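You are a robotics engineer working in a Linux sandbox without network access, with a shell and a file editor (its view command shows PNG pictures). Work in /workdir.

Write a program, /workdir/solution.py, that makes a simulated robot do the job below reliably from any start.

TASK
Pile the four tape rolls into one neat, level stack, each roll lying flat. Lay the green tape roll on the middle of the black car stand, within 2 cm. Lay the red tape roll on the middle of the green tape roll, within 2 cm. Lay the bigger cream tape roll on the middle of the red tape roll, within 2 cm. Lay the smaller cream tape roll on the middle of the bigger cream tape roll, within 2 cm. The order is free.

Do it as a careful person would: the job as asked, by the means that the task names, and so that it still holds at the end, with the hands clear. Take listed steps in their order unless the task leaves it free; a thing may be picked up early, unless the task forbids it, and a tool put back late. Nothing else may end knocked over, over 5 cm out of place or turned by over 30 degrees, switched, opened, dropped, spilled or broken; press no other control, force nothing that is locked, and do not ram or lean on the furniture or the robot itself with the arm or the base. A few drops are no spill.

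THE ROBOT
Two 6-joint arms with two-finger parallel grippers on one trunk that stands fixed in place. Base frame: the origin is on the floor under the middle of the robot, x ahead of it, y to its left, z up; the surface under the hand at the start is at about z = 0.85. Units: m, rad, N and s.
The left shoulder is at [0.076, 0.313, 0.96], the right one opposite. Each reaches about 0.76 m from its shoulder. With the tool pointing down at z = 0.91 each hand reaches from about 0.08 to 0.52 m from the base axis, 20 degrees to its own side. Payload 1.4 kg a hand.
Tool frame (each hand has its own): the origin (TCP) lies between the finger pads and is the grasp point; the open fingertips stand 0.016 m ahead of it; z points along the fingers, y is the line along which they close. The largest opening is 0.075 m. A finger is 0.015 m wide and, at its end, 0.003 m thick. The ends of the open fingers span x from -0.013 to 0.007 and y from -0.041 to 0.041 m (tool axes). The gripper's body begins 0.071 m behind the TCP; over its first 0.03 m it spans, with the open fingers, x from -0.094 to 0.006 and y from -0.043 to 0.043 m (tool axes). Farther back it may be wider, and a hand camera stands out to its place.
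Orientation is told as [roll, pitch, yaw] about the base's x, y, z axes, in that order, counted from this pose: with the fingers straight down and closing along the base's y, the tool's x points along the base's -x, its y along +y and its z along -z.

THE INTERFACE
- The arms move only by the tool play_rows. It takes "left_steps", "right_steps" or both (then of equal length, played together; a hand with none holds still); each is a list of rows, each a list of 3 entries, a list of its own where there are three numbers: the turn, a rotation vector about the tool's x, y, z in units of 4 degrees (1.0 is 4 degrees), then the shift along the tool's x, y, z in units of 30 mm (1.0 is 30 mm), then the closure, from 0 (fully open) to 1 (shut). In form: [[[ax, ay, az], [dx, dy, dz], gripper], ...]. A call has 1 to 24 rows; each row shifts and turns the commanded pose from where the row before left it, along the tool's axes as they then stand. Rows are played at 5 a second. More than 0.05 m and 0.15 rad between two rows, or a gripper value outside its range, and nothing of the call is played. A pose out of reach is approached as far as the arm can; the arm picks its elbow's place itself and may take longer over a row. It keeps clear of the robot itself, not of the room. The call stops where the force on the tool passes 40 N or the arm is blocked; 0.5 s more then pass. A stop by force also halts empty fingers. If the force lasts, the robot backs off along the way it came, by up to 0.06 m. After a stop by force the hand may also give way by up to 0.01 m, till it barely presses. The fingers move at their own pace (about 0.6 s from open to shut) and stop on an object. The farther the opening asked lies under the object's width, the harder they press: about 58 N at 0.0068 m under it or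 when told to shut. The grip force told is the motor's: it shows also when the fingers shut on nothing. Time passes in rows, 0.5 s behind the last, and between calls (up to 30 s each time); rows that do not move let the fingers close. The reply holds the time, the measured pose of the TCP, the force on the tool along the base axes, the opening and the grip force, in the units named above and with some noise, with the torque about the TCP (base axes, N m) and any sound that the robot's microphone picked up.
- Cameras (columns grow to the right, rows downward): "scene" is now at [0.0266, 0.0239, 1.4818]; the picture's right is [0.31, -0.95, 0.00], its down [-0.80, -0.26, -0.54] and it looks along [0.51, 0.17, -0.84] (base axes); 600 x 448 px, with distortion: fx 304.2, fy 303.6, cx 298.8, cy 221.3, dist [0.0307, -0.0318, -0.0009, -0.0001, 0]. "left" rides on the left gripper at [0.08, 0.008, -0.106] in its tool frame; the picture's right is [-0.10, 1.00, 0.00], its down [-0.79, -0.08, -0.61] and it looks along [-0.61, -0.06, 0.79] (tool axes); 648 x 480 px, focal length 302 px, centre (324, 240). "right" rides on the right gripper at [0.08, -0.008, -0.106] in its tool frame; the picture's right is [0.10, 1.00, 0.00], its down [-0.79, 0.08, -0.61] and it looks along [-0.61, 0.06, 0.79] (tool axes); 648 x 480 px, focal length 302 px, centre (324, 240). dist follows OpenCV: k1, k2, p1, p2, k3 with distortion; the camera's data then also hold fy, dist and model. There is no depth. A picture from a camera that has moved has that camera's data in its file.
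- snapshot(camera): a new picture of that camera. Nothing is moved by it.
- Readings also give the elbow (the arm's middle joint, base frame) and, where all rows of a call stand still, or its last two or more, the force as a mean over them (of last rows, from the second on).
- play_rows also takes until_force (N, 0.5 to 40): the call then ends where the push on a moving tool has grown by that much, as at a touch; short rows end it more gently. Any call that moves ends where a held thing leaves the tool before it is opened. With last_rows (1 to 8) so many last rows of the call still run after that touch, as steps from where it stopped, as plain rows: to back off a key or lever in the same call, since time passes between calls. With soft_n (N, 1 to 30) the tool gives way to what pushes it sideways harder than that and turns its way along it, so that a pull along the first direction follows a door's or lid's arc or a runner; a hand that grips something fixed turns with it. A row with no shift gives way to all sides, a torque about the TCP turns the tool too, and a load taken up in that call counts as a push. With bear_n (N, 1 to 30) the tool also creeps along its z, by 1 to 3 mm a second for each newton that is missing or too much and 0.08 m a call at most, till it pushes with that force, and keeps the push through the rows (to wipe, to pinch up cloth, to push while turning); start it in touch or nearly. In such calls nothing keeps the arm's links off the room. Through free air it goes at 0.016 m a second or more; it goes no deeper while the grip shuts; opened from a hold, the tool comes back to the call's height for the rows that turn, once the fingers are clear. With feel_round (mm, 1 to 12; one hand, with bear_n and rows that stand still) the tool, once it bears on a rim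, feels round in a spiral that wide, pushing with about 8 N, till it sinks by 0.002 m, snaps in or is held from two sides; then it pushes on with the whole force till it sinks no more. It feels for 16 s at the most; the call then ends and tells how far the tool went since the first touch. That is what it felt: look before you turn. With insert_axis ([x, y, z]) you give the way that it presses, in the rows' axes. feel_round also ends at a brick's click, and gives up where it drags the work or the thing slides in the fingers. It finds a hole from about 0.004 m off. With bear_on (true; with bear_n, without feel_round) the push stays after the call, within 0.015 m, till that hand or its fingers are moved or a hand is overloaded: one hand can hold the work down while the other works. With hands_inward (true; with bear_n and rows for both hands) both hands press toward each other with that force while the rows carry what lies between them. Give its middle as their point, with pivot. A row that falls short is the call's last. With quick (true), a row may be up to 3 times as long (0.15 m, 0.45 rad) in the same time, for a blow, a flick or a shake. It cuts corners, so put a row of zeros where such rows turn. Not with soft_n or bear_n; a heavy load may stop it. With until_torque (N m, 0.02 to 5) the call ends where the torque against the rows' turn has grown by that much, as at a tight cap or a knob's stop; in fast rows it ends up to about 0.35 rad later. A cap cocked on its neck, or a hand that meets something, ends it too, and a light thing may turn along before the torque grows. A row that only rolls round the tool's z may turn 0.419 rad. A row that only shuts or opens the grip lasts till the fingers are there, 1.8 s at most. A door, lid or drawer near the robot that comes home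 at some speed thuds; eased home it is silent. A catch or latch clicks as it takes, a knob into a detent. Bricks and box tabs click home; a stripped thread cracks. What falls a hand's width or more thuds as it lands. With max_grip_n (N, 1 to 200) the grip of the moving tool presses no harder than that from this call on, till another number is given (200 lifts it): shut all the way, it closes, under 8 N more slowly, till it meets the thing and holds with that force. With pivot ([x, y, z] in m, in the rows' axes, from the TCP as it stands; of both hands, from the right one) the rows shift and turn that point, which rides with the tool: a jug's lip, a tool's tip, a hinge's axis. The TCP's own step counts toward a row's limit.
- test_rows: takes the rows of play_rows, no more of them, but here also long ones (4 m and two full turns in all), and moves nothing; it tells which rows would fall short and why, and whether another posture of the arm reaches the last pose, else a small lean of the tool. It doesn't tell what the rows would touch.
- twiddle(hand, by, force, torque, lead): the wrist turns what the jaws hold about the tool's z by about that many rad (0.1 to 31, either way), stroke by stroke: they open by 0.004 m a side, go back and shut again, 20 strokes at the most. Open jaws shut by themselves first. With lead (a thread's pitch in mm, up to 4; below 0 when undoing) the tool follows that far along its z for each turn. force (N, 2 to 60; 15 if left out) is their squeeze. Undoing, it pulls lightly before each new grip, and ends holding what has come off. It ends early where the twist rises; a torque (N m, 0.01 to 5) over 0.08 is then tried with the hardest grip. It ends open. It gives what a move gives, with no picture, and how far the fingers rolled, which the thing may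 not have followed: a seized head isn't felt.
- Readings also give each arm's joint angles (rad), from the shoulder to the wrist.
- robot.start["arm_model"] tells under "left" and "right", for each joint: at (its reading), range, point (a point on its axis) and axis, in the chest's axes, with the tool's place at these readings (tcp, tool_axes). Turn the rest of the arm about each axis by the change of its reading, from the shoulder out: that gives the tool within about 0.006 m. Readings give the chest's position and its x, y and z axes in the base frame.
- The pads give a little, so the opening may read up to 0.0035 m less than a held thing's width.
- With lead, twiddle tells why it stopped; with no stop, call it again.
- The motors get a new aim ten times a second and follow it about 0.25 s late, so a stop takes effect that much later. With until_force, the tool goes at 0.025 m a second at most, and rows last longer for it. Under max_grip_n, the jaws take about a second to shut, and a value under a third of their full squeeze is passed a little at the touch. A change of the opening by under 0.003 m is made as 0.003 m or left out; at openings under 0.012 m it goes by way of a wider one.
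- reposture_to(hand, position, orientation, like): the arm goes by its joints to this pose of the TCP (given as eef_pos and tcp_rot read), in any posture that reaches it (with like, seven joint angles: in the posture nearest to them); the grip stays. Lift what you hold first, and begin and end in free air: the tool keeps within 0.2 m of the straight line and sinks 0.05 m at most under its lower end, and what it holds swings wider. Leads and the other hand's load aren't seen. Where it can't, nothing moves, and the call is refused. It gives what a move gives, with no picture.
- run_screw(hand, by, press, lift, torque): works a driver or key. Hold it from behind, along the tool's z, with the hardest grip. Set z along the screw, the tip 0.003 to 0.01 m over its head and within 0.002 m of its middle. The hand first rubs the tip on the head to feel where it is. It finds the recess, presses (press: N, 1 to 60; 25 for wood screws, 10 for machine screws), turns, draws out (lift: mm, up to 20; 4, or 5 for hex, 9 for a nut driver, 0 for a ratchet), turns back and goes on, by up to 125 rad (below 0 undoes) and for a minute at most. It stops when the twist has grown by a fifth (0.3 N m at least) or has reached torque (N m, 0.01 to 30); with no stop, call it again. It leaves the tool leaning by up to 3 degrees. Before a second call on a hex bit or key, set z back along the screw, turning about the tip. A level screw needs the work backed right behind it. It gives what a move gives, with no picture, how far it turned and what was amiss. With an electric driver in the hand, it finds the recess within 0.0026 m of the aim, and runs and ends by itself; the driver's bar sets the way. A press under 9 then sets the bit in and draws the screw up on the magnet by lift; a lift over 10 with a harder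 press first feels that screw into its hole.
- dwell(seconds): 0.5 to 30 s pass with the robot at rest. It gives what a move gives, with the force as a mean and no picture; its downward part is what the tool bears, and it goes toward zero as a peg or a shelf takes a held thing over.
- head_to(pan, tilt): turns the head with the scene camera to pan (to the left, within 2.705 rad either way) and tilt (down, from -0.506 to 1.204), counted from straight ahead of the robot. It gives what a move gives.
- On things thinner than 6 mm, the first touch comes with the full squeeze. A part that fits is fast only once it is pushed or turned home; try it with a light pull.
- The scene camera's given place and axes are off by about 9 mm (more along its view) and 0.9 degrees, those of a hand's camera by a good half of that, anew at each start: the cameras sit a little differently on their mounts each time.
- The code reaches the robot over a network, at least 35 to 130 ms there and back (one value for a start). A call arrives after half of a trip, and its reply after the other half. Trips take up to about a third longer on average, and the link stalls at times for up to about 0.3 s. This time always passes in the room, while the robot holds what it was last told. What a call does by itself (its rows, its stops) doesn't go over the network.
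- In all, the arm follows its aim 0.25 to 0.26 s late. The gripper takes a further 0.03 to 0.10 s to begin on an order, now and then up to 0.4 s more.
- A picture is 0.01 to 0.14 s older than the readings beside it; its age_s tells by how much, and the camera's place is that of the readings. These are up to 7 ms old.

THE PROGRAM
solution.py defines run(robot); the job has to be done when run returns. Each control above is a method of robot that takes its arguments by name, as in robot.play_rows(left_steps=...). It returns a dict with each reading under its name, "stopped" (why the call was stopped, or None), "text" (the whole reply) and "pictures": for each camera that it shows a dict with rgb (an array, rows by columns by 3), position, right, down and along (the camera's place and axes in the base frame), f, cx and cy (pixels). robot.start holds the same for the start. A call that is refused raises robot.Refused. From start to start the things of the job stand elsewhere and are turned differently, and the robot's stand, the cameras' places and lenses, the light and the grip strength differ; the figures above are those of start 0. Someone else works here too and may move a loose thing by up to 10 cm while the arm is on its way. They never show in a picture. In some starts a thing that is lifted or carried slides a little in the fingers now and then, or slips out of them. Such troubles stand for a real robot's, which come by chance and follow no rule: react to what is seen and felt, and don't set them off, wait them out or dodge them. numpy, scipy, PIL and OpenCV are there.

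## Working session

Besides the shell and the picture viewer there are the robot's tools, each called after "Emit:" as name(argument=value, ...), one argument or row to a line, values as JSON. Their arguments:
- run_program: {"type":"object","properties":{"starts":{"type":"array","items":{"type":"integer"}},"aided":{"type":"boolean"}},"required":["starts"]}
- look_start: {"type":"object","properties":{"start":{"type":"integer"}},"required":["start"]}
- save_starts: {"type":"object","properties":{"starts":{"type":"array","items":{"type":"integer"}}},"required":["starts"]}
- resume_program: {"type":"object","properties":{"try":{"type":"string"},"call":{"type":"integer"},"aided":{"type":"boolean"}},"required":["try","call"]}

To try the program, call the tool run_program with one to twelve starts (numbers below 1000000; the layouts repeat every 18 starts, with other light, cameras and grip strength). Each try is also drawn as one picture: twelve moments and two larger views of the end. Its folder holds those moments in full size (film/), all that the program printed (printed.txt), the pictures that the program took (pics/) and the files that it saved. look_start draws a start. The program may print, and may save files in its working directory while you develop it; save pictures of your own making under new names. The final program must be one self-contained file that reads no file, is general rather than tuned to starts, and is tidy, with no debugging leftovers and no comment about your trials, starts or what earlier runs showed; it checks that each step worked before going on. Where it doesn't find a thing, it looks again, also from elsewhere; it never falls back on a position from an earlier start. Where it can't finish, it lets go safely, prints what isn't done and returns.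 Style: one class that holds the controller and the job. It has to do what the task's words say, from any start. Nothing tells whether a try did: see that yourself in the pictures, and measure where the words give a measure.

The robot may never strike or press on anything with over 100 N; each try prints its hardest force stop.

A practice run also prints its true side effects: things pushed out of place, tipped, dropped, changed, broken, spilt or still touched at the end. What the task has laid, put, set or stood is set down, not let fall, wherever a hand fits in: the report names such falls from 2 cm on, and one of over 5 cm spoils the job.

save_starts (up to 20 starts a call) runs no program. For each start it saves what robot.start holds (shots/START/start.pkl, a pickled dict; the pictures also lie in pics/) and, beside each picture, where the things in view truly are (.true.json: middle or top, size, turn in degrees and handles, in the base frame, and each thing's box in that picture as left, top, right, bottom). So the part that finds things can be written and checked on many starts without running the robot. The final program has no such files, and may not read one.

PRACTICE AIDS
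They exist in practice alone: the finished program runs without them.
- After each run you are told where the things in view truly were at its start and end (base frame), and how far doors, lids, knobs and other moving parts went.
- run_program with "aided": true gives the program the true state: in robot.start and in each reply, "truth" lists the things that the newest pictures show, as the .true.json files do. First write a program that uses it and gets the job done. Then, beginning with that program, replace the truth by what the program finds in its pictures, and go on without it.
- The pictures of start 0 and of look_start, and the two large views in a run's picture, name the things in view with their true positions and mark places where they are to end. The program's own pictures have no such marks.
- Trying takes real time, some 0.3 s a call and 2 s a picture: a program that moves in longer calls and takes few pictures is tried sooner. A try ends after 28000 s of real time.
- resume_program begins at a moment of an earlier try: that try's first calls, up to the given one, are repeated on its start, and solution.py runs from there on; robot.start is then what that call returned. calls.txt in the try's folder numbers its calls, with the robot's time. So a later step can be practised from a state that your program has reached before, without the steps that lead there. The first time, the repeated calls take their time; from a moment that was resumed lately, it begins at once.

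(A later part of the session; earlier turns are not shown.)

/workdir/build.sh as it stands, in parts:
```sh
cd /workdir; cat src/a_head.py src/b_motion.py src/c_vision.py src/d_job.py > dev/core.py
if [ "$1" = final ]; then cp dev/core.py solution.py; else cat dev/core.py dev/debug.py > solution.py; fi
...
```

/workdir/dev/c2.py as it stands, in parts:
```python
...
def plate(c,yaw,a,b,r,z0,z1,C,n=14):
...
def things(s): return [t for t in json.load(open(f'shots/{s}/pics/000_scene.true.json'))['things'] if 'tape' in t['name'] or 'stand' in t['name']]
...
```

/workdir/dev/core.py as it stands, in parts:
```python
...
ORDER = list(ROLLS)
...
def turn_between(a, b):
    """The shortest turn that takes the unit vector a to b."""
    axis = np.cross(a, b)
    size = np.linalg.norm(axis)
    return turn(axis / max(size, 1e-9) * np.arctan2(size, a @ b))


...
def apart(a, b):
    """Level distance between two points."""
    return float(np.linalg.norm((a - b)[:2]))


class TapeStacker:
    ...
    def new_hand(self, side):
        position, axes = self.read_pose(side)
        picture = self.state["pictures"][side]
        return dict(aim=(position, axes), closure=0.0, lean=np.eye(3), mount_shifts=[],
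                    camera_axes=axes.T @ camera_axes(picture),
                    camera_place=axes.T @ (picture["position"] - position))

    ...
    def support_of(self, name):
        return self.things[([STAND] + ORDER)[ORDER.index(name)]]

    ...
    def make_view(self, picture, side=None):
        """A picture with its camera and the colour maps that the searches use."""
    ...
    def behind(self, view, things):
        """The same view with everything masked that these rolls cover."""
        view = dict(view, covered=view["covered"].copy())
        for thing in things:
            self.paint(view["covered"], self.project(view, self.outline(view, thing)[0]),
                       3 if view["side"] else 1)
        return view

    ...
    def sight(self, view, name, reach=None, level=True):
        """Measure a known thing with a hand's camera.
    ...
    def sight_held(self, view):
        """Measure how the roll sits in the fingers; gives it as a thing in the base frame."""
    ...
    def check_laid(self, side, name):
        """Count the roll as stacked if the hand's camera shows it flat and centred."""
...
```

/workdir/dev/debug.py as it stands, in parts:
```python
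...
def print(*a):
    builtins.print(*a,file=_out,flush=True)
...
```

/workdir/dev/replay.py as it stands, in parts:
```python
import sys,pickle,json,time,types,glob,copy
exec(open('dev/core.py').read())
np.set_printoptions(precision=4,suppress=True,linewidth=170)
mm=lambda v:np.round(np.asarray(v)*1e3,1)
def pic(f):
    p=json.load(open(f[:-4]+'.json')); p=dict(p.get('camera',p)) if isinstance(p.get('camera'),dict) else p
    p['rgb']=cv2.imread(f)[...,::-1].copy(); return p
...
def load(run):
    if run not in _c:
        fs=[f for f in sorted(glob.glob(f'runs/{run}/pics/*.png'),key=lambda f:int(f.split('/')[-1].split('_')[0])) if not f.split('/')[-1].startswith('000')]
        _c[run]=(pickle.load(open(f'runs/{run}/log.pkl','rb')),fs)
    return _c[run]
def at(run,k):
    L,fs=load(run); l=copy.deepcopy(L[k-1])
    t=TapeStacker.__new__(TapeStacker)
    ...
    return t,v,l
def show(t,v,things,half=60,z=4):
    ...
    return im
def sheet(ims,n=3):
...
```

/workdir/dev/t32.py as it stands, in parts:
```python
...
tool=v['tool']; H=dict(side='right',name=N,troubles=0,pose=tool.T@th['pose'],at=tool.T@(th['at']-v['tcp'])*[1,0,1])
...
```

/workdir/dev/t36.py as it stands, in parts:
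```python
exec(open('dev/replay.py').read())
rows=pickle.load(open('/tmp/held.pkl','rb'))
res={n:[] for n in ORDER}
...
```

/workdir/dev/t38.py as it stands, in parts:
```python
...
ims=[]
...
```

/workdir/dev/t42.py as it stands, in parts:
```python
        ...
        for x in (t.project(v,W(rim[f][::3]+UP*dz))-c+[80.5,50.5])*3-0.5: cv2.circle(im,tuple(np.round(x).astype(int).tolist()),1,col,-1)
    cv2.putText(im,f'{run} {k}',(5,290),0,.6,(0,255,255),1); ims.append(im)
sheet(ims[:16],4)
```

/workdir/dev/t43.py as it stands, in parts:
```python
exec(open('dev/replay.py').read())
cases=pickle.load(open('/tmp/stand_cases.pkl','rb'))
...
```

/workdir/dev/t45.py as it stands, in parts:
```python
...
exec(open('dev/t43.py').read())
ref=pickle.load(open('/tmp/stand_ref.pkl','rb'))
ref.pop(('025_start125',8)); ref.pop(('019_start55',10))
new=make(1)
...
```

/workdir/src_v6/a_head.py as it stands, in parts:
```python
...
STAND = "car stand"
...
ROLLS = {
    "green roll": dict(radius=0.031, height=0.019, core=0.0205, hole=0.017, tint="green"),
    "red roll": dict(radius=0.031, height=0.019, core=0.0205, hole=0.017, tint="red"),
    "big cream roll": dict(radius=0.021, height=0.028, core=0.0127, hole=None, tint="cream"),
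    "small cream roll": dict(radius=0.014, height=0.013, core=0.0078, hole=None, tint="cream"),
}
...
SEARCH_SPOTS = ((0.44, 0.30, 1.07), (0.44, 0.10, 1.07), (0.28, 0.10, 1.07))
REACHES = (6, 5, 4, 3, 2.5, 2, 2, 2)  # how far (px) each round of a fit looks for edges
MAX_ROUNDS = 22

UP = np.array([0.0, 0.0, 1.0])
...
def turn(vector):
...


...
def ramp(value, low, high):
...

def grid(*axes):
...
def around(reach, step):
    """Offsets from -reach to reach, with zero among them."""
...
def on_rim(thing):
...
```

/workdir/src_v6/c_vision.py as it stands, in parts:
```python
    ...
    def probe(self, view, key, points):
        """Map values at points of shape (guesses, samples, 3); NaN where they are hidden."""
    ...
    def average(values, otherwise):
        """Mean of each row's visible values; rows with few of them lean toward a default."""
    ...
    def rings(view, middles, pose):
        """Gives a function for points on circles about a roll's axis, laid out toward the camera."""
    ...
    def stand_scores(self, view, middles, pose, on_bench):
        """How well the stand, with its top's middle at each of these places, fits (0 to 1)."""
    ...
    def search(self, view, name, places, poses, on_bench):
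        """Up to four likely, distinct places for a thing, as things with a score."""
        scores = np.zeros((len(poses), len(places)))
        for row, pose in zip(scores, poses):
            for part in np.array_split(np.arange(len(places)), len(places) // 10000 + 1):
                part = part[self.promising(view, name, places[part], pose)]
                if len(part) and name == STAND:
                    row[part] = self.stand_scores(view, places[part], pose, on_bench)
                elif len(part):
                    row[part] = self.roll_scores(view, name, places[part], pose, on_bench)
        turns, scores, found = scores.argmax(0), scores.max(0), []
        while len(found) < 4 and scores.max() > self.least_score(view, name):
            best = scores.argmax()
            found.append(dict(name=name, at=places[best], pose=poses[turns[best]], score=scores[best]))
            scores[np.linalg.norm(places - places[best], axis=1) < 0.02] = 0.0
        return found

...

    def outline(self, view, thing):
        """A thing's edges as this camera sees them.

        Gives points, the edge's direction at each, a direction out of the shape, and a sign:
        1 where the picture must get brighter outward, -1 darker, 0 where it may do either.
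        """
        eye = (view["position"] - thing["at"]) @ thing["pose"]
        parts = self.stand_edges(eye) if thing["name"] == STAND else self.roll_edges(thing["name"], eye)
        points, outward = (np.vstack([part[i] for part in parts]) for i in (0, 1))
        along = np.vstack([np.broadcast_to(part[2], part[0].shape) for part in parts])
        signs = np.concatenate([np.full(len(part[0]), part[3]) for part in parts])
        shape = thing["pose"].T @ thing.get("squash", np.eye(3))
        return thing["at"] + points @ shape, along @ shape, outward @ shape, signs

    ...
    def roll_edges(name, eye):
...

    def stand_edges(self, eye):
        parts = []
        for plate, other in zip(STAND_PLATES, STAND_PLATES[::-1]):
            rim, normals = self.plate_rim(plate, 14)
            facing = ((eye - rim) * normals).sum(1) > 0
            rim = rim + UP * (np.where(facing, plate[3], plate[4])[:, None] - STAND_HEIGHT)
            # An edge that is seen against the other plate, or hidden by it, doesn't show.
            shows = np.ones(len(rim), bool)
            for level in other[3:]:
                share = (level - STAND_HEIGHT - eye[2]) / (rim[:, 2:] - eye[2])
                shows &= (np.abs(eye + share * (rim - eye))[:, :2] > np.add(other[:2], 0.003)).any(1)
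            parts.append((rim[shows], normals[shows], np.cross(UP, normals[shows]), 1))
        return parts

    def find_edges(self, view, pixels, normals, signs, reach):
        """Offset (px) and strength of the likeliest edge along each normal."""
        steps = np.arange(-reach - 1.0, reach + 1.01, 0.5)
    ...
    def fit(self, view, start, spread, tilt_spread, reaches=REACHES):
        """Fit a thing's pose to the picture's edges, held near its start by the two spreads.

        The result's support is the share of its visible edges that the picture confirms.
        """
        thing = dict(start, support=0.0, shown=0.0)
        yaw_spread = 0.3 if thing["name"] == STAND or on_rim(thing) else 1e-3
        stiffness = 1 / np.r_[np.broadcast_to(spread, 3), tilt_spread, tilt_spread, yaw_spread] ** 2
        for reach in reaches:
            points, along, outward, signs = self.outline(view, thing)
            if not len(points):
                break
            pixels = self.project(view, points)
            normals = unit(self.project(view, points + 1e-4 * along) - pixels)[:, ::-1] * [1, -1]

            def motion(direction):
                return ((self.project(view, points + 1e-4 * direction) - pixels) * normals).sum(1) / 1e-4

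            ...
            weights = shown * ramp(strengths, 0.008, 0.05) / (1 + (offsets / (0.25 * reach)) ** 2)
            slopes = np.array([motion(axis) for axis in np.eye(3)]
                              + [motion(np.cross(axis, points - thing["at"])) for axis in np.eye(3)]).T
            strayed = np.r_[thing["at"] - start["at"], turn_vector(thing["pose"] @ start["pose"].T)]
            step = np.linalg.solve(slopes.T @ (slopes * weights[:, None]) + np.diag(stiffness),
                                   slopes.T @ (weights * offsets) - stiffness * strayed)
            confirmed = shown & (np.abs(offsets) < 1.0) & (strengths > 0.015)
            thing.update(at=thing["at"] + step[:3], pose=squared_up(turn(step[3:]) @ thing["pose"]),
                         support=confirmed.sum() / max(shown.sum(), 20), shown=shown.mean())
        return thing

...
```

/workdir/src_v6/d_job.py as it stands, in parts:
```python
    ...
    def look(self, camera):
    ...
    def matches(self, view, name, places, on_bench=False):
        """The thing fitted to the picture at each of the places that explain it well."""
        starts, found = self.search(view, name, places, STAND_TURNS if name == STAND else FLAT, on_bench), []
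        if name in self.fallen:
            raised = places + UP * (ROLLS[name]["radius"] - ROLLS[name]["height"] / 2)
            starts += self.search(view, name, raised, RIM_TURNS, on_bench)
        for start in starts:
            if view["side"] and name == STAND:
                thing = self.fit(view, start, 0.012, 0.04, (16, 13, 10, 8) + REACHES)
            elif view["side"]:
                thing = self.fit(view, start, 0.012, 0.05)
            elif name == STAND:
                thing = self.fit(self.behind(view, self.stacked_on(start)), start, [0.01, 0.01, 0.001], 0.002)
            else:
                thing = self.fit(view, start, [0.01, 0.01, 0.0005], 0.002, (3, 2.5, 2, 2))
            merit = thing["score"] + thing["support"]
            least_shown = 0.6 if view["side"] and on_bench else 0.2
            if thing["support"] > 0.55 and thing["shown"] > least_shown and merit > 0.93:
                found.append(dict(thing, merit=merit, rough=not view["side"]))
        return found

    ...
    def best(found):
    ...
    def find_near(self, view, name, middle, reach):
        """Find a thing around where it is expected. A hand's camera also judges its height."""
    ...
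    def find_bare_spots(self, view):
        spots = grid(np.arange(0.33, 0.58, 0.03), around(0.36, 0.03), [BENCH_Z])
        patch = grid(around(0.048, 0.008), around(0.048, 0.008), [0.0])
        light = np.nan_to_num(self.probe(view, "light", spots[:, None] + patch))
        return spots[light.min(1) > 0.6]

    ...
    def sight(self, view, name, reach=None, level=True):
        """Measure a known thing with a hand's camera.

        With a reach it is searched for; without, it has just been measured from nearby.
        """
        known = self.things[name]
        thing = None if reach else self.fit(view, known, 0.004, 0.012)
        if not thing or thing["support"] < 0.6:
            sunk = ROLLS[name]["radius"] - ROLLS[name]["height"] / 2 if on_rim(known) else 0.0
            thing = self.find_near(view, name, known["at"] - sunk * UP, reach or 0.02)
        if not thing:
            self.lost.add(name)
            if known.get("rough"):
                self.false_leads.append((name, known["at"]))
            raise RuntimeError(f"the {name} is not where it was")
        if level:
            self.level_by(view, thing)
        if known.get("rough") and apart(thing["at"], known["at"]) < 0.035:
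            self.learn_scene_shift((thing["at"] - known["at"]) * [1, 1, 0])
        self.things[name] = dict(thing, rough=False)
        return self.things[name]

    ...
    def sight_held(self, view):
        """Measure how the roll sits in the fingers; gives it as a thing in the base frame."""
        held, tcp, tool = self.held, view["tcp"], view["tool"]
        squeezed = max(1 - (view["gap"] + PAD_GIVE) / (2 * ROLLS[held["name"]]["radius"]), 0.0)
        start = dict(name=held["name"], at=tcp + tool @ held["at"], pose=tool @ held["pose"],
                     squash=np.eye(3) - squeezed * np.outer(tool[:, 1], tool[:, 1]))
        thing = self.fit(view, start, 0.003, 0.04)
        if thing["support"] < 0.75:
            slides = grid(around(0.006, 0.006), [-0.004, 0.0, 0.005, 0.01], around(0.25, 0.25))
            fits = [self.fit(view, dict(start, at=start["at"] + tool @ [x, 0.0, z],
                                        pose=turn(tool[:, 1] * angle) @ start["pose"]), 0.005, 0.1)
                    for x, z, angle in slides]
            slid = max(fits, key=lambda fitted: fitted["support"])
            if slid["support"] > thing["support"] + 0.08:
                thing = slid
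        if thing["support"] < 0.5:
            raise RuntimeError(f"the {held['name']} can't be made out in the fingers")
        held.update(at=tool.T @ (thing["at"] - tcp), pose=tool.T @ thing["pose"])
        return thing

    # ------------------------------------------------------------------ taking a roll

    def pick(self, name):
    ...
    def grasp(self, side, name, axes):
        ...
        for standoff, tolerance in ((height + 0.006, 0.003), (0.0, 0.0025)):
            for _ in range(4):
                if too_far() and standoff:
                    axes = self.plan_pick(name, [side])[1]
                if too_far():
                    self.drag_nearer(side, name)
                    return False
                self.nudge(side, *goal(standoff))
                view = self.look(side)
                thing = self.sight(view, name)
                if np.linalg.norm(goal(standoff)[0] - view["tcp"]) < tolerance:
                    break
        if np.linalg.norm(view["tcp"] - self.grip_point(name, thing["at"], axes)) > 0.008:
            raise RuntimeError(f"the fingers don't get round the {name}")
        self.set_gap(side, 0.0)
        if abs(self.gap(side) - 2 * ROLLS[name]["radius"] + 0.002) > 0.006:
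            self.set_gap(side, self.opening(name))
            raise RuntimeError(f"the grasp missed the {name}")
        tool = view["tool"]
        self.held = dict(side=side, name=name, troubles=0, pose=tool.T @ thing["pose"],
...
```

```bash
cd /workdir && python3 - <<'E'
def sub(f,a,b):
    s=open(f).read(); assert s.count(a)==1,(f,a,s.count(a)); open(f,'w').write(s.replace(a,b))
sub('src/a_head.py','''looks for edges
''','''looks for edges
WIDE_REACHES = (16, 13, 10, 8) + REACHES
''')
V='src/c_vision.py'
sub(V,'''"""Up to four likely, distinct places for a thing, as things with a score."""''','''"""A few likely, distinct places for a thing, as things with a score."""''')
sub(V,'''        while len(found) < 4 and scores''','''        count, spacing = (8, 0.014) if view["side"] and name == STAND else (4, 0.02)
        while len(found) < count and scores''')
sub(V,'axis=1) < 0.02] = 0.0','axis=1) < spacing] = 0.0')
sub(V,'''    def outline(self, view, thing):
        """A thing's edges as this camera sees them.
''','''    def outline(self, view, thing, fine=False):
        """A thing's edges as this camera sees them; the fine ones only help a fit that is close.
''')
sub(V,'''self.stand_edges(eye) if thing["name"] == STAND else self.roll_edges(thing["name"], eye)''','''self.stand_edges(eye, fine) if thing["name"] == STAND else self.roll_edges(thing["name"], eye)''')
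sub(V,'def stand_edges(self, eye):','def stand_edges(self, eye, fine):')
sub(V,'''            parts.append((rim[shows], normals[shows], np.cross(UP, normals[shows]), 1))
''','''            parts.append((rim[shows], normals[shows], np.cross(UP, normals[shows]), 1))
            if fine and plate[3] > other[3]:  # but the upper plate's near edge is a faint light line
                faint = facing & ~shows
                parts.append((rim[faint], -normals[faint], np.cross(UP, normals[faint]), 1))
''')
sub(V,'signs = self.outline(view, thing)','signs = self.outline(view, thing, view["side"] and reach in REACHES)')
sub(V,'''shown=shown.mean())''','''shown=shown.mean(),
                         edges=shown.sum())''')
sub(V,'dict(start, support=0.0, shown=0.0)','dict(start, support=0.0, shown=0.0, edges=0)')
J='src/d_job.py'
sub(J,'''                thing = self.fit(view, start, 0.012, 0.04, (16, 13, 10, 8) + REACHES)
''','''                thing = self.fit(view, start, 0.012, 0.04, WIDE_REACHES)
                thing["score"] = self.stand_scores(view, thing["at"][None], thing["pose"], on_bench)[0]
''')
sub(J,'np.arange(0.33, 0.58, 0.03)','np.arange(0.36, 0.58, 0.03)')
sub(J,'''        With a reach it is searched for; without, it has just been measured from nearby.
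        """
        known = self.things[name]
        thing = None if reach else self.fit(view, known, 0.004, 0.012)
        if not thing or thing["support"] < 0.6:
            sunk = ROLLS[name]["radius"] - ROLLS[name]["height"] / 2 if on_rim(known) else 0.0
            thing = self.find_near(view, name, known["at"] - sunk * UP, reach or 0.02)
        if not thing:
''','''        With a reach it is searched for; without, it has just been measured from nearby. The stand
        is searched for in any case, as its straight edges also fit fairly well in wrong places.
        """
        known = self.things[name]

        def followed(reaches):
            fitted = None if reach else self.fit(view, known, 0.004, 0.012, reaches)
            return fitted if fitted and fitted["support"] >= 0.6 else None

        thing = followed(REACHES)
        if not thing or name == STAND:
            sunk = ROLLS[name]["radius"] - ROLLS[name]["height"] / 2 if on_rim(known) else 0.0
            found = self.find_near(view, name, known["at"] - sunk * UP, reach or 0.028)
            if not thing or found and found["support"] > thing["support"] + 0.05:
                thing = found or followed(WIDE_REACHES)
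        if not thing:
''')
sub(J,'''        thing = self.fit(view, start, 0.003, 0.04)
        if thing["support"] < 0.75:
            slides = grid(around(0.006, 0.006), [-0.004, 0.0, 0.005, 0.01], around(0.25, 0.25))
            fits = [self.fit(view, dict(start, at=start["at"] + tool @ [x, 0.0, z],
                                        pose=turn(tool[:, 1] * angle) @ start["pose"]), 0.005, 0.1)
                    for x, z, angle in slides]
            slid = max(fits, key=lambda fitted: fitted["support"])
            if slid["support"] > thing["support"] + 0.08:
                thing = slid
        if thing["support"] < 0.5:
''','''        thing = self.fit_held(view, start, 0.003, 0.04)
        if thing["merit"] < 0.7:
            slides = grid(around(0.006, 0.006), [-0.004, 0.0, 0.005, 0.01], around(0.25, 0.25))
            slid = self.best([self.fit_held(view, dict(start, at=start["at"] + tool @ [x, 0.0, z],
                                                       pose=turn(tool[:, 1] * angle) @ start["pose"]), 0.005, 0.1)
                              for x, z, angle in slides])
            if slid["merit"] > thing["merit"] + 0.07:
                thing = slid
        if thing["merit"] < 0.42:
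''')
sub(J,'''    # ------------------------------------------------------------------ taking a roll
''','''    def fit_held(self, view, start, spread, tilt_spread):
        """A fit of the held roll with a merit that asks for many edges and for the roll's tint.

        Seen from the side a roll is a plain box, like many a thing in the background.
        """
        thing, roll = self.fit(view, start, spread, tilt_spread), ROLLS[start["name"]]
        ring = self.rings(view, thing["at"][None], thing["pose"])
        wall = np.hstack([ring(roll["radius"], share * roll["height"], np.linspace(-1, 1, 7))
                          for share in (-0.25, 0.0, 0.25)])
        tint = ramp(self.average(self.probe(view, roll["tint"], wall), 0.5)[0], 0.2, 0.5)
        return dict(thing, merit=tint * thing["support"] * thing["edges"] / (thing["edges"] + 20))

    # ------------------------------------------------------------------ taking a roll
''')
E
sh build.sh && python3 dev/t32.py && python3 dev/t38.py && time python3 dev/t34.py
```

```text
[[-5.4  3.1  1.2]]
0.0266   7.9 12.6 53 0.82 |  9.9 14.4 50 0.92 | 10.0 14.1 50 0.94 | 10.0 14.0 51 0.86 | 13.1 13.0 46 0.89 | 12.6 13.8 46 0.91
0.0259   7.6 13.0 52 0.79 | 10.9 12.7 50 0.89 | 10.8 12.8 50 0.86 | 10.6 12.9 51 0.82 | 14.1 11.4 46 0.89 | 13.2 12.8 46 0.88
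0.0257   7.0 14.0 51 0.78 | 10.4 13.4 50 0.85 | 11.1 12.3 50 0.81 | 10.9 12.4 51 0.77 | 14.7 10.2 46 0.89 | 13.7 11.9 46 0.88
0.0258   8.6 11.3 53 0.83 | 10.8 12.9 50 0.88 | 10.9 12.6 50 0.84 | 10.5 13.0 51 0.84 | 14.9 10.0 46 0.90 | 13.8 11.8 46 0.88
0.0260   8.2 12.0 52 0.80 | 10.2 13.8 50 0.92 | 10.8 12.7 50 0.82 | 10.4 13.3 51 0.83 | 14.0 11.4 46 0.89 | 12.9 13.3 46 0.91
0.0261   7.8 12.7 52 0.80 |  9.9 14.2 50 0.93 | 10.8 12.8 50 0.83 | 10.4 13.2 51 0.85 | 13.1 13.0 46 0.89 | 13.0 13.2 46 0.89
0.0256   7.1 14.0 51 0.79 | 10.7 12.9 50 0.86 | 10.9 12.5 50 0.84 | 10.8 12.6 51 0.79 | 14.4 10.7 46 0.89 | 14.0 11.4 46 0.89
0.0265   7.8 12.6 52 0.83 | 10.0 14.2 50 0.92 | 10.4 13.4 50 0.88 |  9.9 14.1 51 0.87 | 13.2 12.9 46 0.89 | 12.7 13.7 46 0.90
0.0267   7.9 12.4 52 0.84 |  9.7 14.6 50 0.91 |  9.9 14.3 50 0.90 |  9.7 14.5 51 0.90 | 10.9 16.8 46 0.95 | 11.1 16.4 45 0.91
0.0262   8.6 11.3 53 0.80 | 10.4 13.4 50 0.89 | 10.6 13.1 50 0.86 | 10.2 13.6 51 0.86 | 11.6 15.4 46 0.89 | 12.7 13.7 46 0.90
0.0267   7.2 13.7 51 0.83 |  9.9 14.3 50 0.92 | 10.2 13.9 50 0.90 | 10.1 13.7 51 0.86 | 11.3 16.0 46 0.93 | 12.2 14.5 46 0.89
0.0256   6.8 14.4 51 0.77 | 11.4 11.9 50 0.85 | 12.5  9.9 50 0.77 | 11.5 11.4 51 0.81 | 15.0  9.7 46 0.90 | 14.3 10.9 46 0.87
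0.0257   8.2 12.1 52 0.81 | 11.1 12.4 50 0.87 | 11.3 12.0 50 0.83 | 10.7 12.8 51 0.82 | 14.6 10.4 46 0.89 | 14.2 11.0 46 0.88
0.0267   7.3 13.5 52 0.83 | 10.1 14.1 50 0.94 |  9.9 14.3 50 0.92 |  9.8 14.4 51 0.89 | 11.4 15.8 46 0.92 | 12.5 14.0 46 0.89
0.0257   8.7 11.4 53 0.80 | 11.5 11.7 50 0.87 | 11.7 11.2 50 0.80 | 11.3 11.7 51 0.76 | 14.6 10.4 46 0.89 | 13.5 12.2 46 0.87
0.0261   7.3 13.6 51 0.81 | 10.1 13.9 50 0.91 | 10.5 13.2 50 0.86 | 10.2 13.6 51 0.84 | 14.3 10.9 46 0.88 | 13.4 12.4 46 0.87
0.0261   8.0 12.3 52 0.81 | 10.3 13.7 50 0.89 | 10.9 12.7 50 0.83 | 10.5 13.1 51 0.86 | 14.4 10.8 46 0.89 | 13.0 13.2 46 0.90
0.0263   7.6 13.0 51 0.83 | 10.0 14.1 50 0.92 | 10.6 13.2 50 0.86 | 10.0 14.0 51 0.87 | 13.1 13.0 46 0.89 | 12.9 13.3 46 0.88
0.0265   7.3 13.5 52 0.83 | 10.1 14.0 50 0.92 | 10.3 13.7 50 0.90 | 10.1 13.7 51 0.86 | 10.8 16.9 46 0.95 | 12.3 14.4 46 0.89
0.0264   8.6 11.6 53 0.83 | 10.3 13.8 50 0.88 | 10.2 13.7 50 0.89 | 10.1 13.8 51 0.86 | 13.5 12.3 46 0.89 | 13.0 13.2 46 0.89
0.0265   8.0 12.3 53 0.82 | 10.9 12.7 50 0.89 | 10.6 13.2 50 0.88 | 10.2 13.6 51 0.84 | 13.2 12.9 46 0.89 | 12.7 13.7 46 0.90
0.0263   7.9 12.5 52 0.81 | 10.8 12.9 50 0.89 | 10.6 13.1 50 0.89 | 10.0 13.9 51 0.87 | 11.8 15.1 46 0.90 | 12.5 14.0 46 0.89
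0.0259   8.3 11.8 52 0.76 | 10.6 13.1 50 0.89 | 11.3 11.9 50 0.80 | 10.5 13.1 51 0.83 | 14.2 11.2 46 0.89 | 13.8 11.8 46 0.89
0.0258   8.5 11.5 53 0.76 | 11.3 12.1 50 0.87 | 11.5 11.6 50 0.82 | 10.9 12.5 51 0.82 | 14.7 10.3 46 0.89 | 13.7 11.9 46 0.87
114 79 [ 0.3388 -0.1169  0.9583] [ 0.3403 -0.1195  0.9498] 0.79 | plain fit [ 0.3285 -0.1225  0.9104] 0.09 0.58
       the green roll is not where it was
114 83 [ 0.3395 -0.1156  0.9433] [ 0.3408 -0.118   0.9349] 0.85 | plain fit [ 0.3295 -0.1217  0.9128] 0.04 0.28
       [ 0.3425 -0.1237  0.9077] 0.88 0.22
114 87 [ 0.3407 -0.1178  0.944 ] [ 0.3423 -0.1204  0.9357] 0.85 | plain fit [ 0.3424 -0.1212  0.9104] 0.75 0.29
       [ 0.3423 -0.1212  0.9104] 0.75 0.29
114 92 [ 0.34   -0.1178  0.9867] [ 0.3379 -0.1261  0.9294] 0.84 | plain fit [ 0.3419 -0.1218  0.9103] 0.05 0.23
       the green roll is not where it was
125 52 [0.4507 0.0087 0.9492] [0.4536 0.0063 0.9356] 0.95 | plain fit [0.4328 0.0191 0.8991] 0.12 0.42
       [0.4348 0.0156 0.9076] 0.71 0.56
125 57 [0.4461 0.0111 0.9533] [0.4495 0.0089 0.9396] 0.94 | plain fit [0.4351 0.0162 0.9058] 0.92 0.56
       [0.435  0.0152 0.9057] 0.92 0.56
125 62 [0.4465 0.013  0.9348] [0.4496 0.0106 0.9211] 0.95 | plain fit [0.4347 0.0161 0.9067] 0.91 0.60
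       [0.4348 0.0166 0.9067] 0.91 0.60
125 64 [0.4484 0.0121 0.9358] [0.4517 0.01   0.9222] 0.97 | plain fit [0.4352 0.0173 0.9061] 0.94 0.58
       [0.4352 0.0175 0.9062] 0.94 0.58
125 69 [0.4408 0.0169 0.9722] [0.4526 0.0113 0.9147] 0.99 | plain fit [0.4357 0.0183 0.9082] 0.87 0.66
       [0.4357 0.0183 0.9082] 0.87 0.66
015_start20 9 RuntimeError("the green roll can't be made out in the fingers")
017_start41 10 RuntimeError("the red roll can't be made out in the fingers")
green roll 292
    sup [0.63 0.68 0.76 0.9  0.97 0.98 0.99]
    tint [0.66 0.67 0.7  0.82 1.   1.   1.  ]
    n [ 54. 176. 176. 178. 178. 178. 178.]
    shown [0.93 0.94 1.   1.   1.   1.   1.  ]
    x [-1.7  -1.5  -0.4   1.9   5.54  9.23  9.9 ]
    y [-0.4 -0.3 -0.3  0.   0.2  5.9  6. ]
    z [ 6.7   6.79  7.6  10.8  14.44 16.53 17.3 ]
    tilt [ 6.38  7.35 11.91 18.41 39.22 48.5  48.75]
   lowest tint [('011_start5', 8, np.float64(0.66)), ('014_start35', 11, np.float64(0.66)), ('014_start35', 9, np.float64(0.66)), ('015_start23', 14, np.float64(0.67)), ('025_start125', 7, np.float64(0.67))]
red roll 282
    sup [0.63 0.67 0.71 0.91 0.98 0.99 0.99]
    tint [0.56 0.58 0.62 0.7  0.82 0.86 0.89]
    n [ 54. 178. 178. 178. 178. 178. 178.]
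    shown [1. 1. 1. 1. 1. 1. 1.]
    x [-0.4  -0.12  0.5   2.7   5.9   7.82  8.  ]
    y [-0.4  -0.32 -0.3  -0.1   0.2   0.3   0.3 ]
    z [ 8.    8.1   8.7  10.6  14.   16.94 17.4 ]
    tilt [11.51 12.15 17.93 24.85 47.78 48.52 49.45]
   lowest tint [('014_start35', 24, np.float64(0.56)), ('014_start35', 25, np.float64(0.57)), ('019_start56', 17, np.float64(0.57)), ('015_start28', 28, np.float64(0.58)), ('016_start39', 46, np.float64(0.59))]
big cream roll 252
    sup [0.72 0.76 0.8  0.89 0.96 0.98 1.  ]
    tint [0.93 0.97 0.99 1.   1.   1.   1.  ]
    n [ 58.  58.  58. 132. 132. 132. 132.]
    shown [1. 1. 1. 1. 1. 1. 1.]
    x [-3.9  -2.7  -2.29  1.45  6.5  10.24 10.8 ]
    y [-0.5 -0.5 -0.4 -0.1  0.3  0.4  0.5]
    z [ 1.9   3.95  5.66  8.8  13.6  17.1  17.2 ]
    tilt [12.   12.21 23.24 37.44 48.15 52.27 53.3 ]
   lowest tint [('019_start56', 26, np.float64(0.93)), ('019_start68', 30, np.float64(0.96)), ('015_start20', 50, np.float64(0.96)), ('025_start125', 32, np.float64(0.97)), ('015_start28', 47, np.float64(0.97))]
small cream roll 243
    sup [0.52 0.71 0.76 0.89 0.96 0.97 0.98]
    tint [0.9  0.97 1.   1.   1.   1.   1.  ]
    n [ 58.  58.  58. 132. 132. 132. 132.]
    shown [1. 1. 1. 1. 1. 1. 1.]
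    x [ 0.    0.28  1.    5.3  10.29 12.23 12.5 ]
    y [-0.5  -0.46 -0.4   0.2   0.4   0.5   0.5 ]
    z [ 5.7   6.28  7.14 11.5  14.79 15.5  16.4 ]
    tilt [12.92 13.57 23.41 42.51 53.   55.16 55.74]
   lowest tint [('011_start16', 51, np.float64(0.9)), ('015_start20', 67, np.float64(0.95)), ('015_start20', 68, np.float64(0.96)), ('015_start20', 69, np.float64(0.97)), ('019_start56', 33, np.float64(0.97))]
real	1m42.739s
user	1m41.890s
sys	0m0.740s
```

```bash
cd /workdir && cat > dev/t47.py <<'E'
exec(open('dev/replay.py').read())
ims=[]
t,v,l=at('025_start114',23); t.things['green roll']['at']=np.array([0.3423,-0.1212,0.9104]); t.things['red roll']['at']=np.array([0.3423,-0.1212,0.9294])
v=t.make_view(pic('runs/024_start114/pics/092_left.png'),'left')
r=t.sight(v,'red roll',0.016,level=False); vb=t.behind(v,[r]); kn=t.things['green roll']
for st,re in ((kn,WIDE_REACHES),(dict(kn,at=r['at']-UP*0.019),REACHES)):
    f=t.fit(vb,st,0.004,0.012,re); print(f['at'],f['support'],f['edges']); ims.append(show(t,vb,[f,r],half=80,z=3))
rows=pickle.load(open('/tmp/held.pkl','rb'))
sel=sorted([r for r in rows if r[2]==ORDER[3]],key=lambda r:r[3])[:3]
for run,k in [('017_start41',10)]+[r[:2] for r in sel]:
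    t,v,l=at(run,k)
    try: th=t.sight_held(v); print(run,k,th['support'],th['merit'],th['edges'],mm(t.held['at']),t.held['pose'][:,2])
    except RuntimeError: th=dict(name=t.held['name'],at=v['tcp']+v['tool']@t.held['at'],pose=v['tool']@t.held['pose'])
    im=show(t,v,[th],half=120 if k==10 else 60,z=2 if k==10 else 4); cv2.putText(im,f'{run} {k}',(5,22),0,.7,(0,255,255),2); ims.append(im)
sheet(ims)
E
python3 dev/t47.py; grep -n -A8 "#10 " runs/017_start41/out.txt | cut -c1-160
```

```text
[ 0.3467 -0.1192  0.9123] 0.375 40
[ 0.3353 -0.1253  0.9094] 0.8709677419354839 31
011_start6 49 0.5227272727272727 0.45394736842105265 132 [5.6 0.4 9.9] [-0.7226 -0.0014 -0.6913]
011_start6 51 0.6742424242424242 0.5855263157894737 132 [5.8 0.3 9.4] [-0.7156 -0.0113 -0.6984]
014_start35 49 0.7045454545454546 0.6118421052631579 132 [ 7.6  0.1 10.9] [-0.7772  0.0058 -0.6292]
35: #10 call 48 t=90 left tcp [0.593  0.0765 0.9065] F [-1.0, -0.2, -2.9] gap 0.0587
36-    held [0.6094 0.0699 0.896 ] in tool [-4.2 -0.1 20.2] n [-0.865 -0.044 -0.5  ] tilt 12.3 sup 0.56
37-  options 211
38-   !! 51 left hand out of reach, approached as far as the arm can: row 16 (row 16: joint 4 at its end (1 is at the shoulder); short by 0.002 m and 0.052 rad)
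39-    nudge 2 err [-5.1  2.3 -2.3] spare 85 F [0.5, 0.2, 1.2]
40-  gap 0.075 -> 0.0749 0.0
41-  !! stood red roll [0.445  0.0559 0.9115]
42- #11 call 62 t=133 scene [('i', 0.507, 0.27, 0.881), ('c', 0.378, -0.099, 0.876), ('i', 0.44, 0.094, 0.881), ('m', 0.636, -0.102, 0.864), ('l', 0.643, -0.173
43-    scene 0 car s [ 0.374 -0.098  0.902] 0.83/1.00 | green [0.497 0.27  0.881] 0.79/0.79 | red r [0.432 0.095 0.881] 0.61/0.82 | big c [ 0.632 -0.098  0.864]
```

View /tmp/h.png

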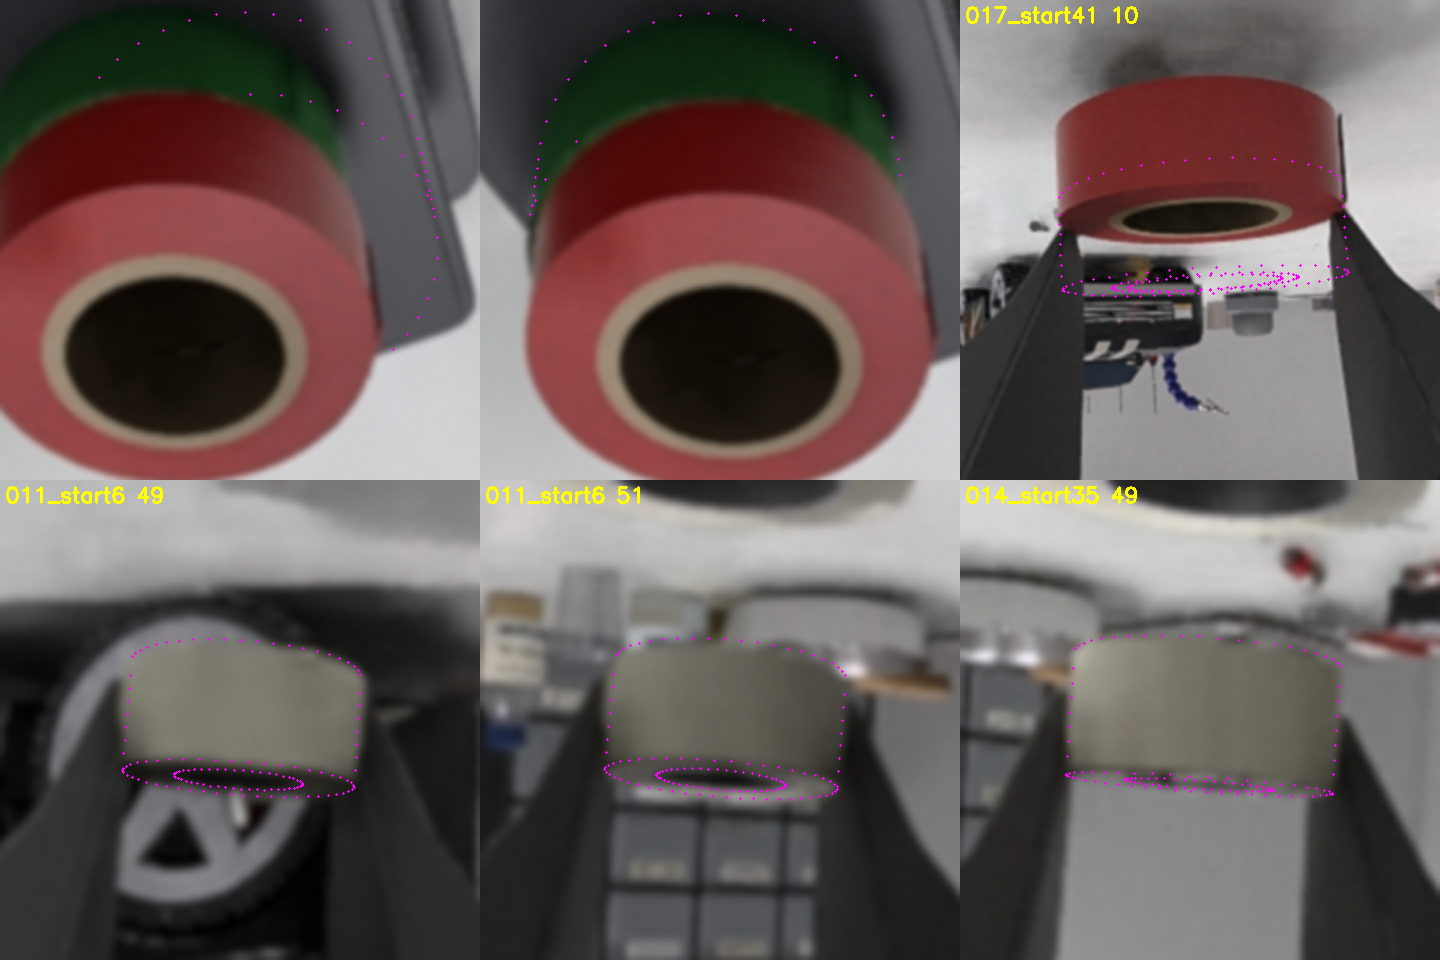

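```bash
cd /workdir && grep -n -B9 -A9 "#49 " runs/011_start6/out.txt | grep "plan\|held\|#\|small" | cut -c1-150; python3 - <<'E'
def sub(f,a,b):
    s=open(f).read(); assert s.count(a)==1,(f,a,s.count(a)); open(f,'w').write(s.replace(a,b))
J='src/d_job.py'
sub(J,'''
        def followed(reaches):
            fitted = None if reach else self.fit(view, known, 0.004, 0.012, reaches)
            return fitted if fitted and fitted["support"] >= 0.6 else None

        thing = followed(REACHES)
        if not thing or name == STAND:
''','''        thing = None if reach else self.fit(view, known, 0.004, 0.012)
        if not thing or thing["support"] < 0.6 or name == STAND:
''')
sub(J,'''            if not thing or found and found["support"] > thing["support"] + 0.05:
                thing = found or followed(WIDE_REACHES)
''','''            if not thing or thing["support"] < max(0.6, found["support"] - 0.05 if found else 0.0):
                thing = found
''')
sub(J,'grid(around(0.006, 0.006), [-0.004','grid([-0.006, 0.0, 0.006, 0.012], [-0.004')
sub(J,'''        view = self.look(side)
        roll = self.sight(view, name, 0.016, level=False)
        support = self.sight(self.behind(view, [roll]), self.support_of(name)["name"], level=False)
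''','''        view, expected, support = self.look(side), self.things[name]["at"], self.support_of(name)
        roll = self.sight(view, name, 0.016, level=False)
        view = self.behind(view, [roll])
        # Little of the support shows, and it may have shifted along with the roll.
        fits = [self.fit(view, dict(support, at=support["at"] + shift), 0.004, 0.012)
                for shift in (0.0, roll["at"] - expected)]
        self.things[support["name"]] = max(fits, key=lambda fitted: fitted["support"])
        support = self.sight(view, support["name"], level=False)
''')
sub(J,'WIDE_REACHES','(16, 13, 10, 8) + REACHES')
sub('src/a_head.py','WIDE_REACHES = (16, 13, 10, 8) + REACHES\n','')
E
sh build.sh; sed -n '/def sight(/,/return self.things\[name\]/p' src/d_job.py
```

```text
133- #45 call 152 t=252 right tcp [ 0.6834 -0.1477  0.8903] F [-5.1, -0.6, 0.1] gap 0.055
134-    small cream roll: [ 0.6881 -0.1487  0.8628] d [-0.2 -2.5  3.5] sl 0 sup 0.88 shown 1.00 sc 0.57 lean [ 0.4  2.1 -0.3] 
135- #46 call 156 t=255 right tcp [ 0.684  -0.1494  0.8955] F [-3.0, -0.5, 0.9] gap 0.055
136-    small cream roll: [ 0.6884 -0.1499  0.8628] d [ 0.4 -1.2 -0. ] sl 0 sup 0.88 shown 1.00 sc 0.57 lean [ 0.2  1.8 -0.1] 
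137- #47 call 158 t=256 right tcp [ 0.6829 -0.1503  0.8946] F [2.7, 1.1, -0.2] gap 0.055
138-    small cream roll: [ 0.6884 -0.1503  0.8631] d [-0.  -0.4  0.4] sl 0 sup 0.84 shown 1.00 sc 0.57 lean [ 0.3  1.8 -0.3] 
139- #48 call 162 t=260 right tcp [ 0.683  -0.1518  0.8738] F [-5.0, -0.7, 0.7] gap 0.055
140-    small cream roll: [ 0.6891 -0.1504  0.8629] d [ 0.7 -0.1 -0.3] sl 0 sup 0.73 shown 1.00 sc 0.57 lean [ 0.3  1.8 -0.3] 
142: #49 call 165 t=265 right tcp [ 0.6814 -0.154   0.9015] F [-2.4, 0.0, -2.6] gap 0.0259
143-    held [ 0.68   -0.1544  0.8902] in tool [ 9.  -0.   6.8] n [-0.789 -0.004 -0.614] tilt 6.8 sup 0.66
145- #50 call 167 t=271 right tcp [ 0.3266 -0.1341  1.0616] F [0.7, 0.7, 1.1] gap 0.0259
146-    held [ 0.3258 -0.1348  1.051 ] in tool [ 9.  -0.1  5.7] n [-0.792  0.021 -0.61 ] tilt 1.7 sup 0.84
148- #51 call 172 t=276 right tcp [ 0.3453 -0.1166  1.0126] F [-0.9, -0.2, -0.8] gap 0.0259
149-    held [ 0.3442 -0.1171  1.002 ] in tool [ 9.2 -0.   5.5] n [-0.793  0.018 -0.609] tilt 0.1 sup 0.67
151- #52 call 175 t=278 right tcp [ 0.3463 -0.1181  0.9988] F [-0.3, 0.5, 2.5] gap 0.0259
    def sight(self, view, name, reach=None, level=True):
        """Measure a known thing with a hand's camera.

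        With a reach it is searched for; without, it has just been measured from nearby. The stand
        is searched for in any case, as its straight edges also fit fairly well in wrong places.
        """
        known = self.things[name]
        thing = None if reach else self.fit(view, known, 0.004, 0.012)
        if not thing or thing["support"] < 0.6 or name == STAND:
            sunk = ROLLS[name]["radius"] - ROLLS[name]["height"] / 2 if on_rim(known) else 0.0
            found = self.find_near(view, name, known["at"] - sunk * UP, reach or 0.028)
            if not thing or thing["support"] < max(0.6, found["support"] - 0.05 if found else 0.0):
                thing = found
        if not thing:
            self.lost.add(name)
            if known.get("rough"):
                self.false_leads.append((name, known["at"]))
            raise RuntimeError(f"the {name} is not where it was")
        if level:
            self.level_by(view, thing)
        if known.get("rough") and apart(thing["at"], known["at"]) < 0.035:
            self.learn_scene_shift((thing["at"] - known["at"]) * [1, 1, 0])
        self.things[name] = dict(thing, rough=False)
        return self.things[name]
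```

```bash
cd /workdir && python3 - <<'E'
def sub(f,a,b):
    s=open(f).read(); assert s.count(a)==1,(f,a,s.count(a)); open(f,'w').write(s.replace(a,b))
J='src/d_job.py'
sub(J,'''        if not thing or thing["support"] < 0.6 or name == STAND:
''','''        if thing and thing["support"] < 0.6:
            thing = None
        if not thing or name == STAND:
''')
sub(J,'''            if not thing or thing["support"] < max(0.6, found["support"] - 0.05 if found else 0.0):
''','''            if found and (not thing or found["support"] > thing["support"] + 0.05):
''')
sub(J,'thing["merit"] < 0.42','thing["merit"] < 0.4')
E
sh build.sh
cat > dev/t48.py <<'E'
import sys
src=open('dev/replay.py').read().replace("dev/core.py",sys.argv[1]); exec(src)
ref=pickle.load(open('/tmp/stand_ref.pkl','rb'))
ref.pop(('025_start125',8)); ref.pop(('019_start55',10))
rng=np.random.default_rng(5); E={0:[],1:[]}
for (run,k),b in ref.items():
    t,v0,l=at(run,k); r=t.sight_held(v0); vb0=t.behind(v0,[r]); up=turn_between(b['pose'][:,2],UP)
    for mode in (0,1):
        R=turn(rng.normal(0,0.025,3))@up
        v=dict(vb0,tool=R@vb0['tool'],axes=R@vb0['axes'],position=vb0['tcp']+R@(vb0['position']-vb0['tcp']))
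        true=vb0['tcp']+R@(b['at']-vb0['tcp']); a=rng.uniform(0,7)
        off=rng.normal(0,0.008,3) if mode==0 else 0.018*np.array([np.cos(a),np.sin(a),0])
        kn=dict(name=STAND,at=true+off,pose=turn(UP*rng.normal(0,0.05))@up@b['pose'])
        if mode: kn=t.fit(v,kn,0.012,0.04)
        t.things[STAND]=kn
        try: f=t.sight(v,STAND,None if mode else 0.045,level=False); E[mode].append((apart(f['at'],true),run,k))
        except RuntimeError: E[mode].append((9,run,k))
for m in E:
    A=np.array([e[0] for e in E[m]]); print(sys.argv[1],m,len(A),'lost',(A==9).sum(),'wrong',((A>0.008)&(A<9)).sum(),np.percentile(A*1e3,[50,90,95]).round(1),[(r,k,round(e*1e3)) for e,r,k in E[m] if e>0.008][:12])
E
time (python3 dev/t48.py final_v6.py & python3 dev/t48.py dev/core.py; wait)
```

```text
final_v6.py 0 166 lost 0 wrong 0 [0.6 1.9 2.9] []
final_v6.py 1 166 lost 1 wrong 4 [0.6 2.4 4.1] [('014_start35', 9, 22), ('014_start50', 12, 9000), ('015_start18', 18, 13), ('016_start37', 39, 16), ('019_start58', 7, 8)]
dev/core.py 0 166 lost 0 wrong 0 [0.  1.9 2.6] []
dev/core.py 1 166 lost 0 wrong 0 [0.  1.9 2.4] []
real	1m37.840s
user	2m45.571s
sys	0m0.295s
```

```bash
cd /workdir && cat > dev/t49.py <<'E'
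import sys,os,io,contextlib
src=open('dev/replay.py').read().replace("dev/core.py",sys.argv[1]); exec(src)
out={}
for run in sorted(os.listdir('runs')):
    if not os.path.exists(f'runs/{run}/log.pkl') or int(run[:3])<15: continue
    L,fs=load(run)
    if len(L)!=len(fs): continue
    for k in range(2,len(L)+1):
        p,l=L[k-2],L[k-1]
        if p['held'] and not l['held'] and l['cam']==p['cam']!='scene' and p['held']['name']==ORDER[len(l['stack'])]:
            t,v,l=at(run,k); t.look=lambda c:v; n=p['held']['name']; buf=io.StringIO()
            try:
                with contextlib.redirect_stdout(buf): t.check_laid(l['cam'],n)
                m=t.stack[-1]-(t.stack[-2] if len(t.stack)>1 else 0); out[run,k]=(n,m[:2])
            except RuntimeError as e: out[run,k]=(n,str(e))
            T=L[-1]['truth']
            if T and len(L[-1]['stack'])==4 and not isinstance(out[run,k][1],str):
                T=sorted([np.array(x['centre']) for x in T if 'tape' in x['name'] or 'stand' in x['name']],key=lambda c:c[2]); i=ORDER.index(n)
                if len(T)==5: out[run,k]+=((T[i+1]-T[i])[:2],)
print(sys.argv[1],len(out),[(k,o[1]) for k,o in out.items() if isinstance(o[1],str)])
for n in ORDER:
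    e=[np.linalg.norm(o[1]-o[2]) for o in out.values() if o[0]==n and len(o)==3]; print('  ',n,len(e),(np.percentile(e,[50,90,100])*1e3).round(1))
E
time (python3 dev/t49.py final_v6.py > /tmp/o1 & python3 dev/t49.py dev/core.py > /tmp/o2; wait); cat /tmp/o1 /tmp/o2; head -30 dev/t21.py
```

```text
final_v6.py 103 []
   green roll 24 [1.3 5.4 7.2]
   red roll 24 [0.7 2.7 7.1]
   big cream roll 24 [0.8 1.3 2.7]
   small cream roll 24 [0.8 2.  2.8]
dev/core.py 103 []
   green roll 24 [1.7 3.  4.1]
   red roll 24 [0.7 2.8 7. ]
   big cream roll 24 [0.8 1.3 2.7]
   small cream roll 24 [0.9 2.  2.8]
import sys,pickle,copy,types
import numpy as np
def mod(d):
    m=types.ModuleType('m'); exec(''.join(open(f'{d}/{f}.py').read() for f in ('a_head','b_motion','c_vision','d_job')),m.__dict__); return m
A,B=mod('src_v3'),mod('src')
class R:
    def __init__(s,n): s.start=pickle.load(open(f'shots/{n}/start.pkl','rb'))
for n in range(18):
    b=B.TapeStacker(R(n)); v=b.make_view(b.state['pictures']['scene']); seen=b.read_scene(v); b.bare_spots=b.find_bare_spots(v)
    a=A.TapeStacker(R(n)); a.bare_spots=b.bare_spots; base=copy.deepcopy(b.things); line=f'{n:2d}'
    if len(seen)<5: print(n,'seen',seen)
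    for i,name in enumerate(B.ORDER):
        if name not in seen or B.STAND not in seen: continue
        for m,t in ((A,a),(B,b)):
            t.things=copy.deepcopy(base); t.stack=[]; z=0
            for k in m.ORDER[:i]: t.stack.append(m.UP*(z+m.ROLLS[k]['height']/2)); z+=m.ROLLS[k]['height']
            t.things.update({x['name']:x for x in t.stacked_on(t.things[m.STAND])})
            side,ax=t.plan_pick(name,m.SIDES)
            line+=f" {side[0]}{np.degrees(np.arccos(-ax[2,2])):.0f}/{np.degrees(np.arctan2(ax[1,2],ax[0,2])-t.bearing(side,t.things[name]['at'])):+.0f}"
        line+=' |'
    print(line)
real	0m18.530s
user	0m28.091s
sys	0m0.359s
```

```bash
cd /workdir && python3 dev/smoke.py 14 2>&1 | tail -4; cp -r src src_v7; awk 'length>118{print FILENAME": "FNR": "length}' src/*.py; python3 -m pyflakes dev/core.py 2>/dev/null | head
```

```text
Looking again: the fingers don't get round the green roll.
Looking again: the fingers don't get round the green roll.
Not done: laying the green roll, laying the red roll, laying the big cream roll, laying the small cream roll.
calls 94
```

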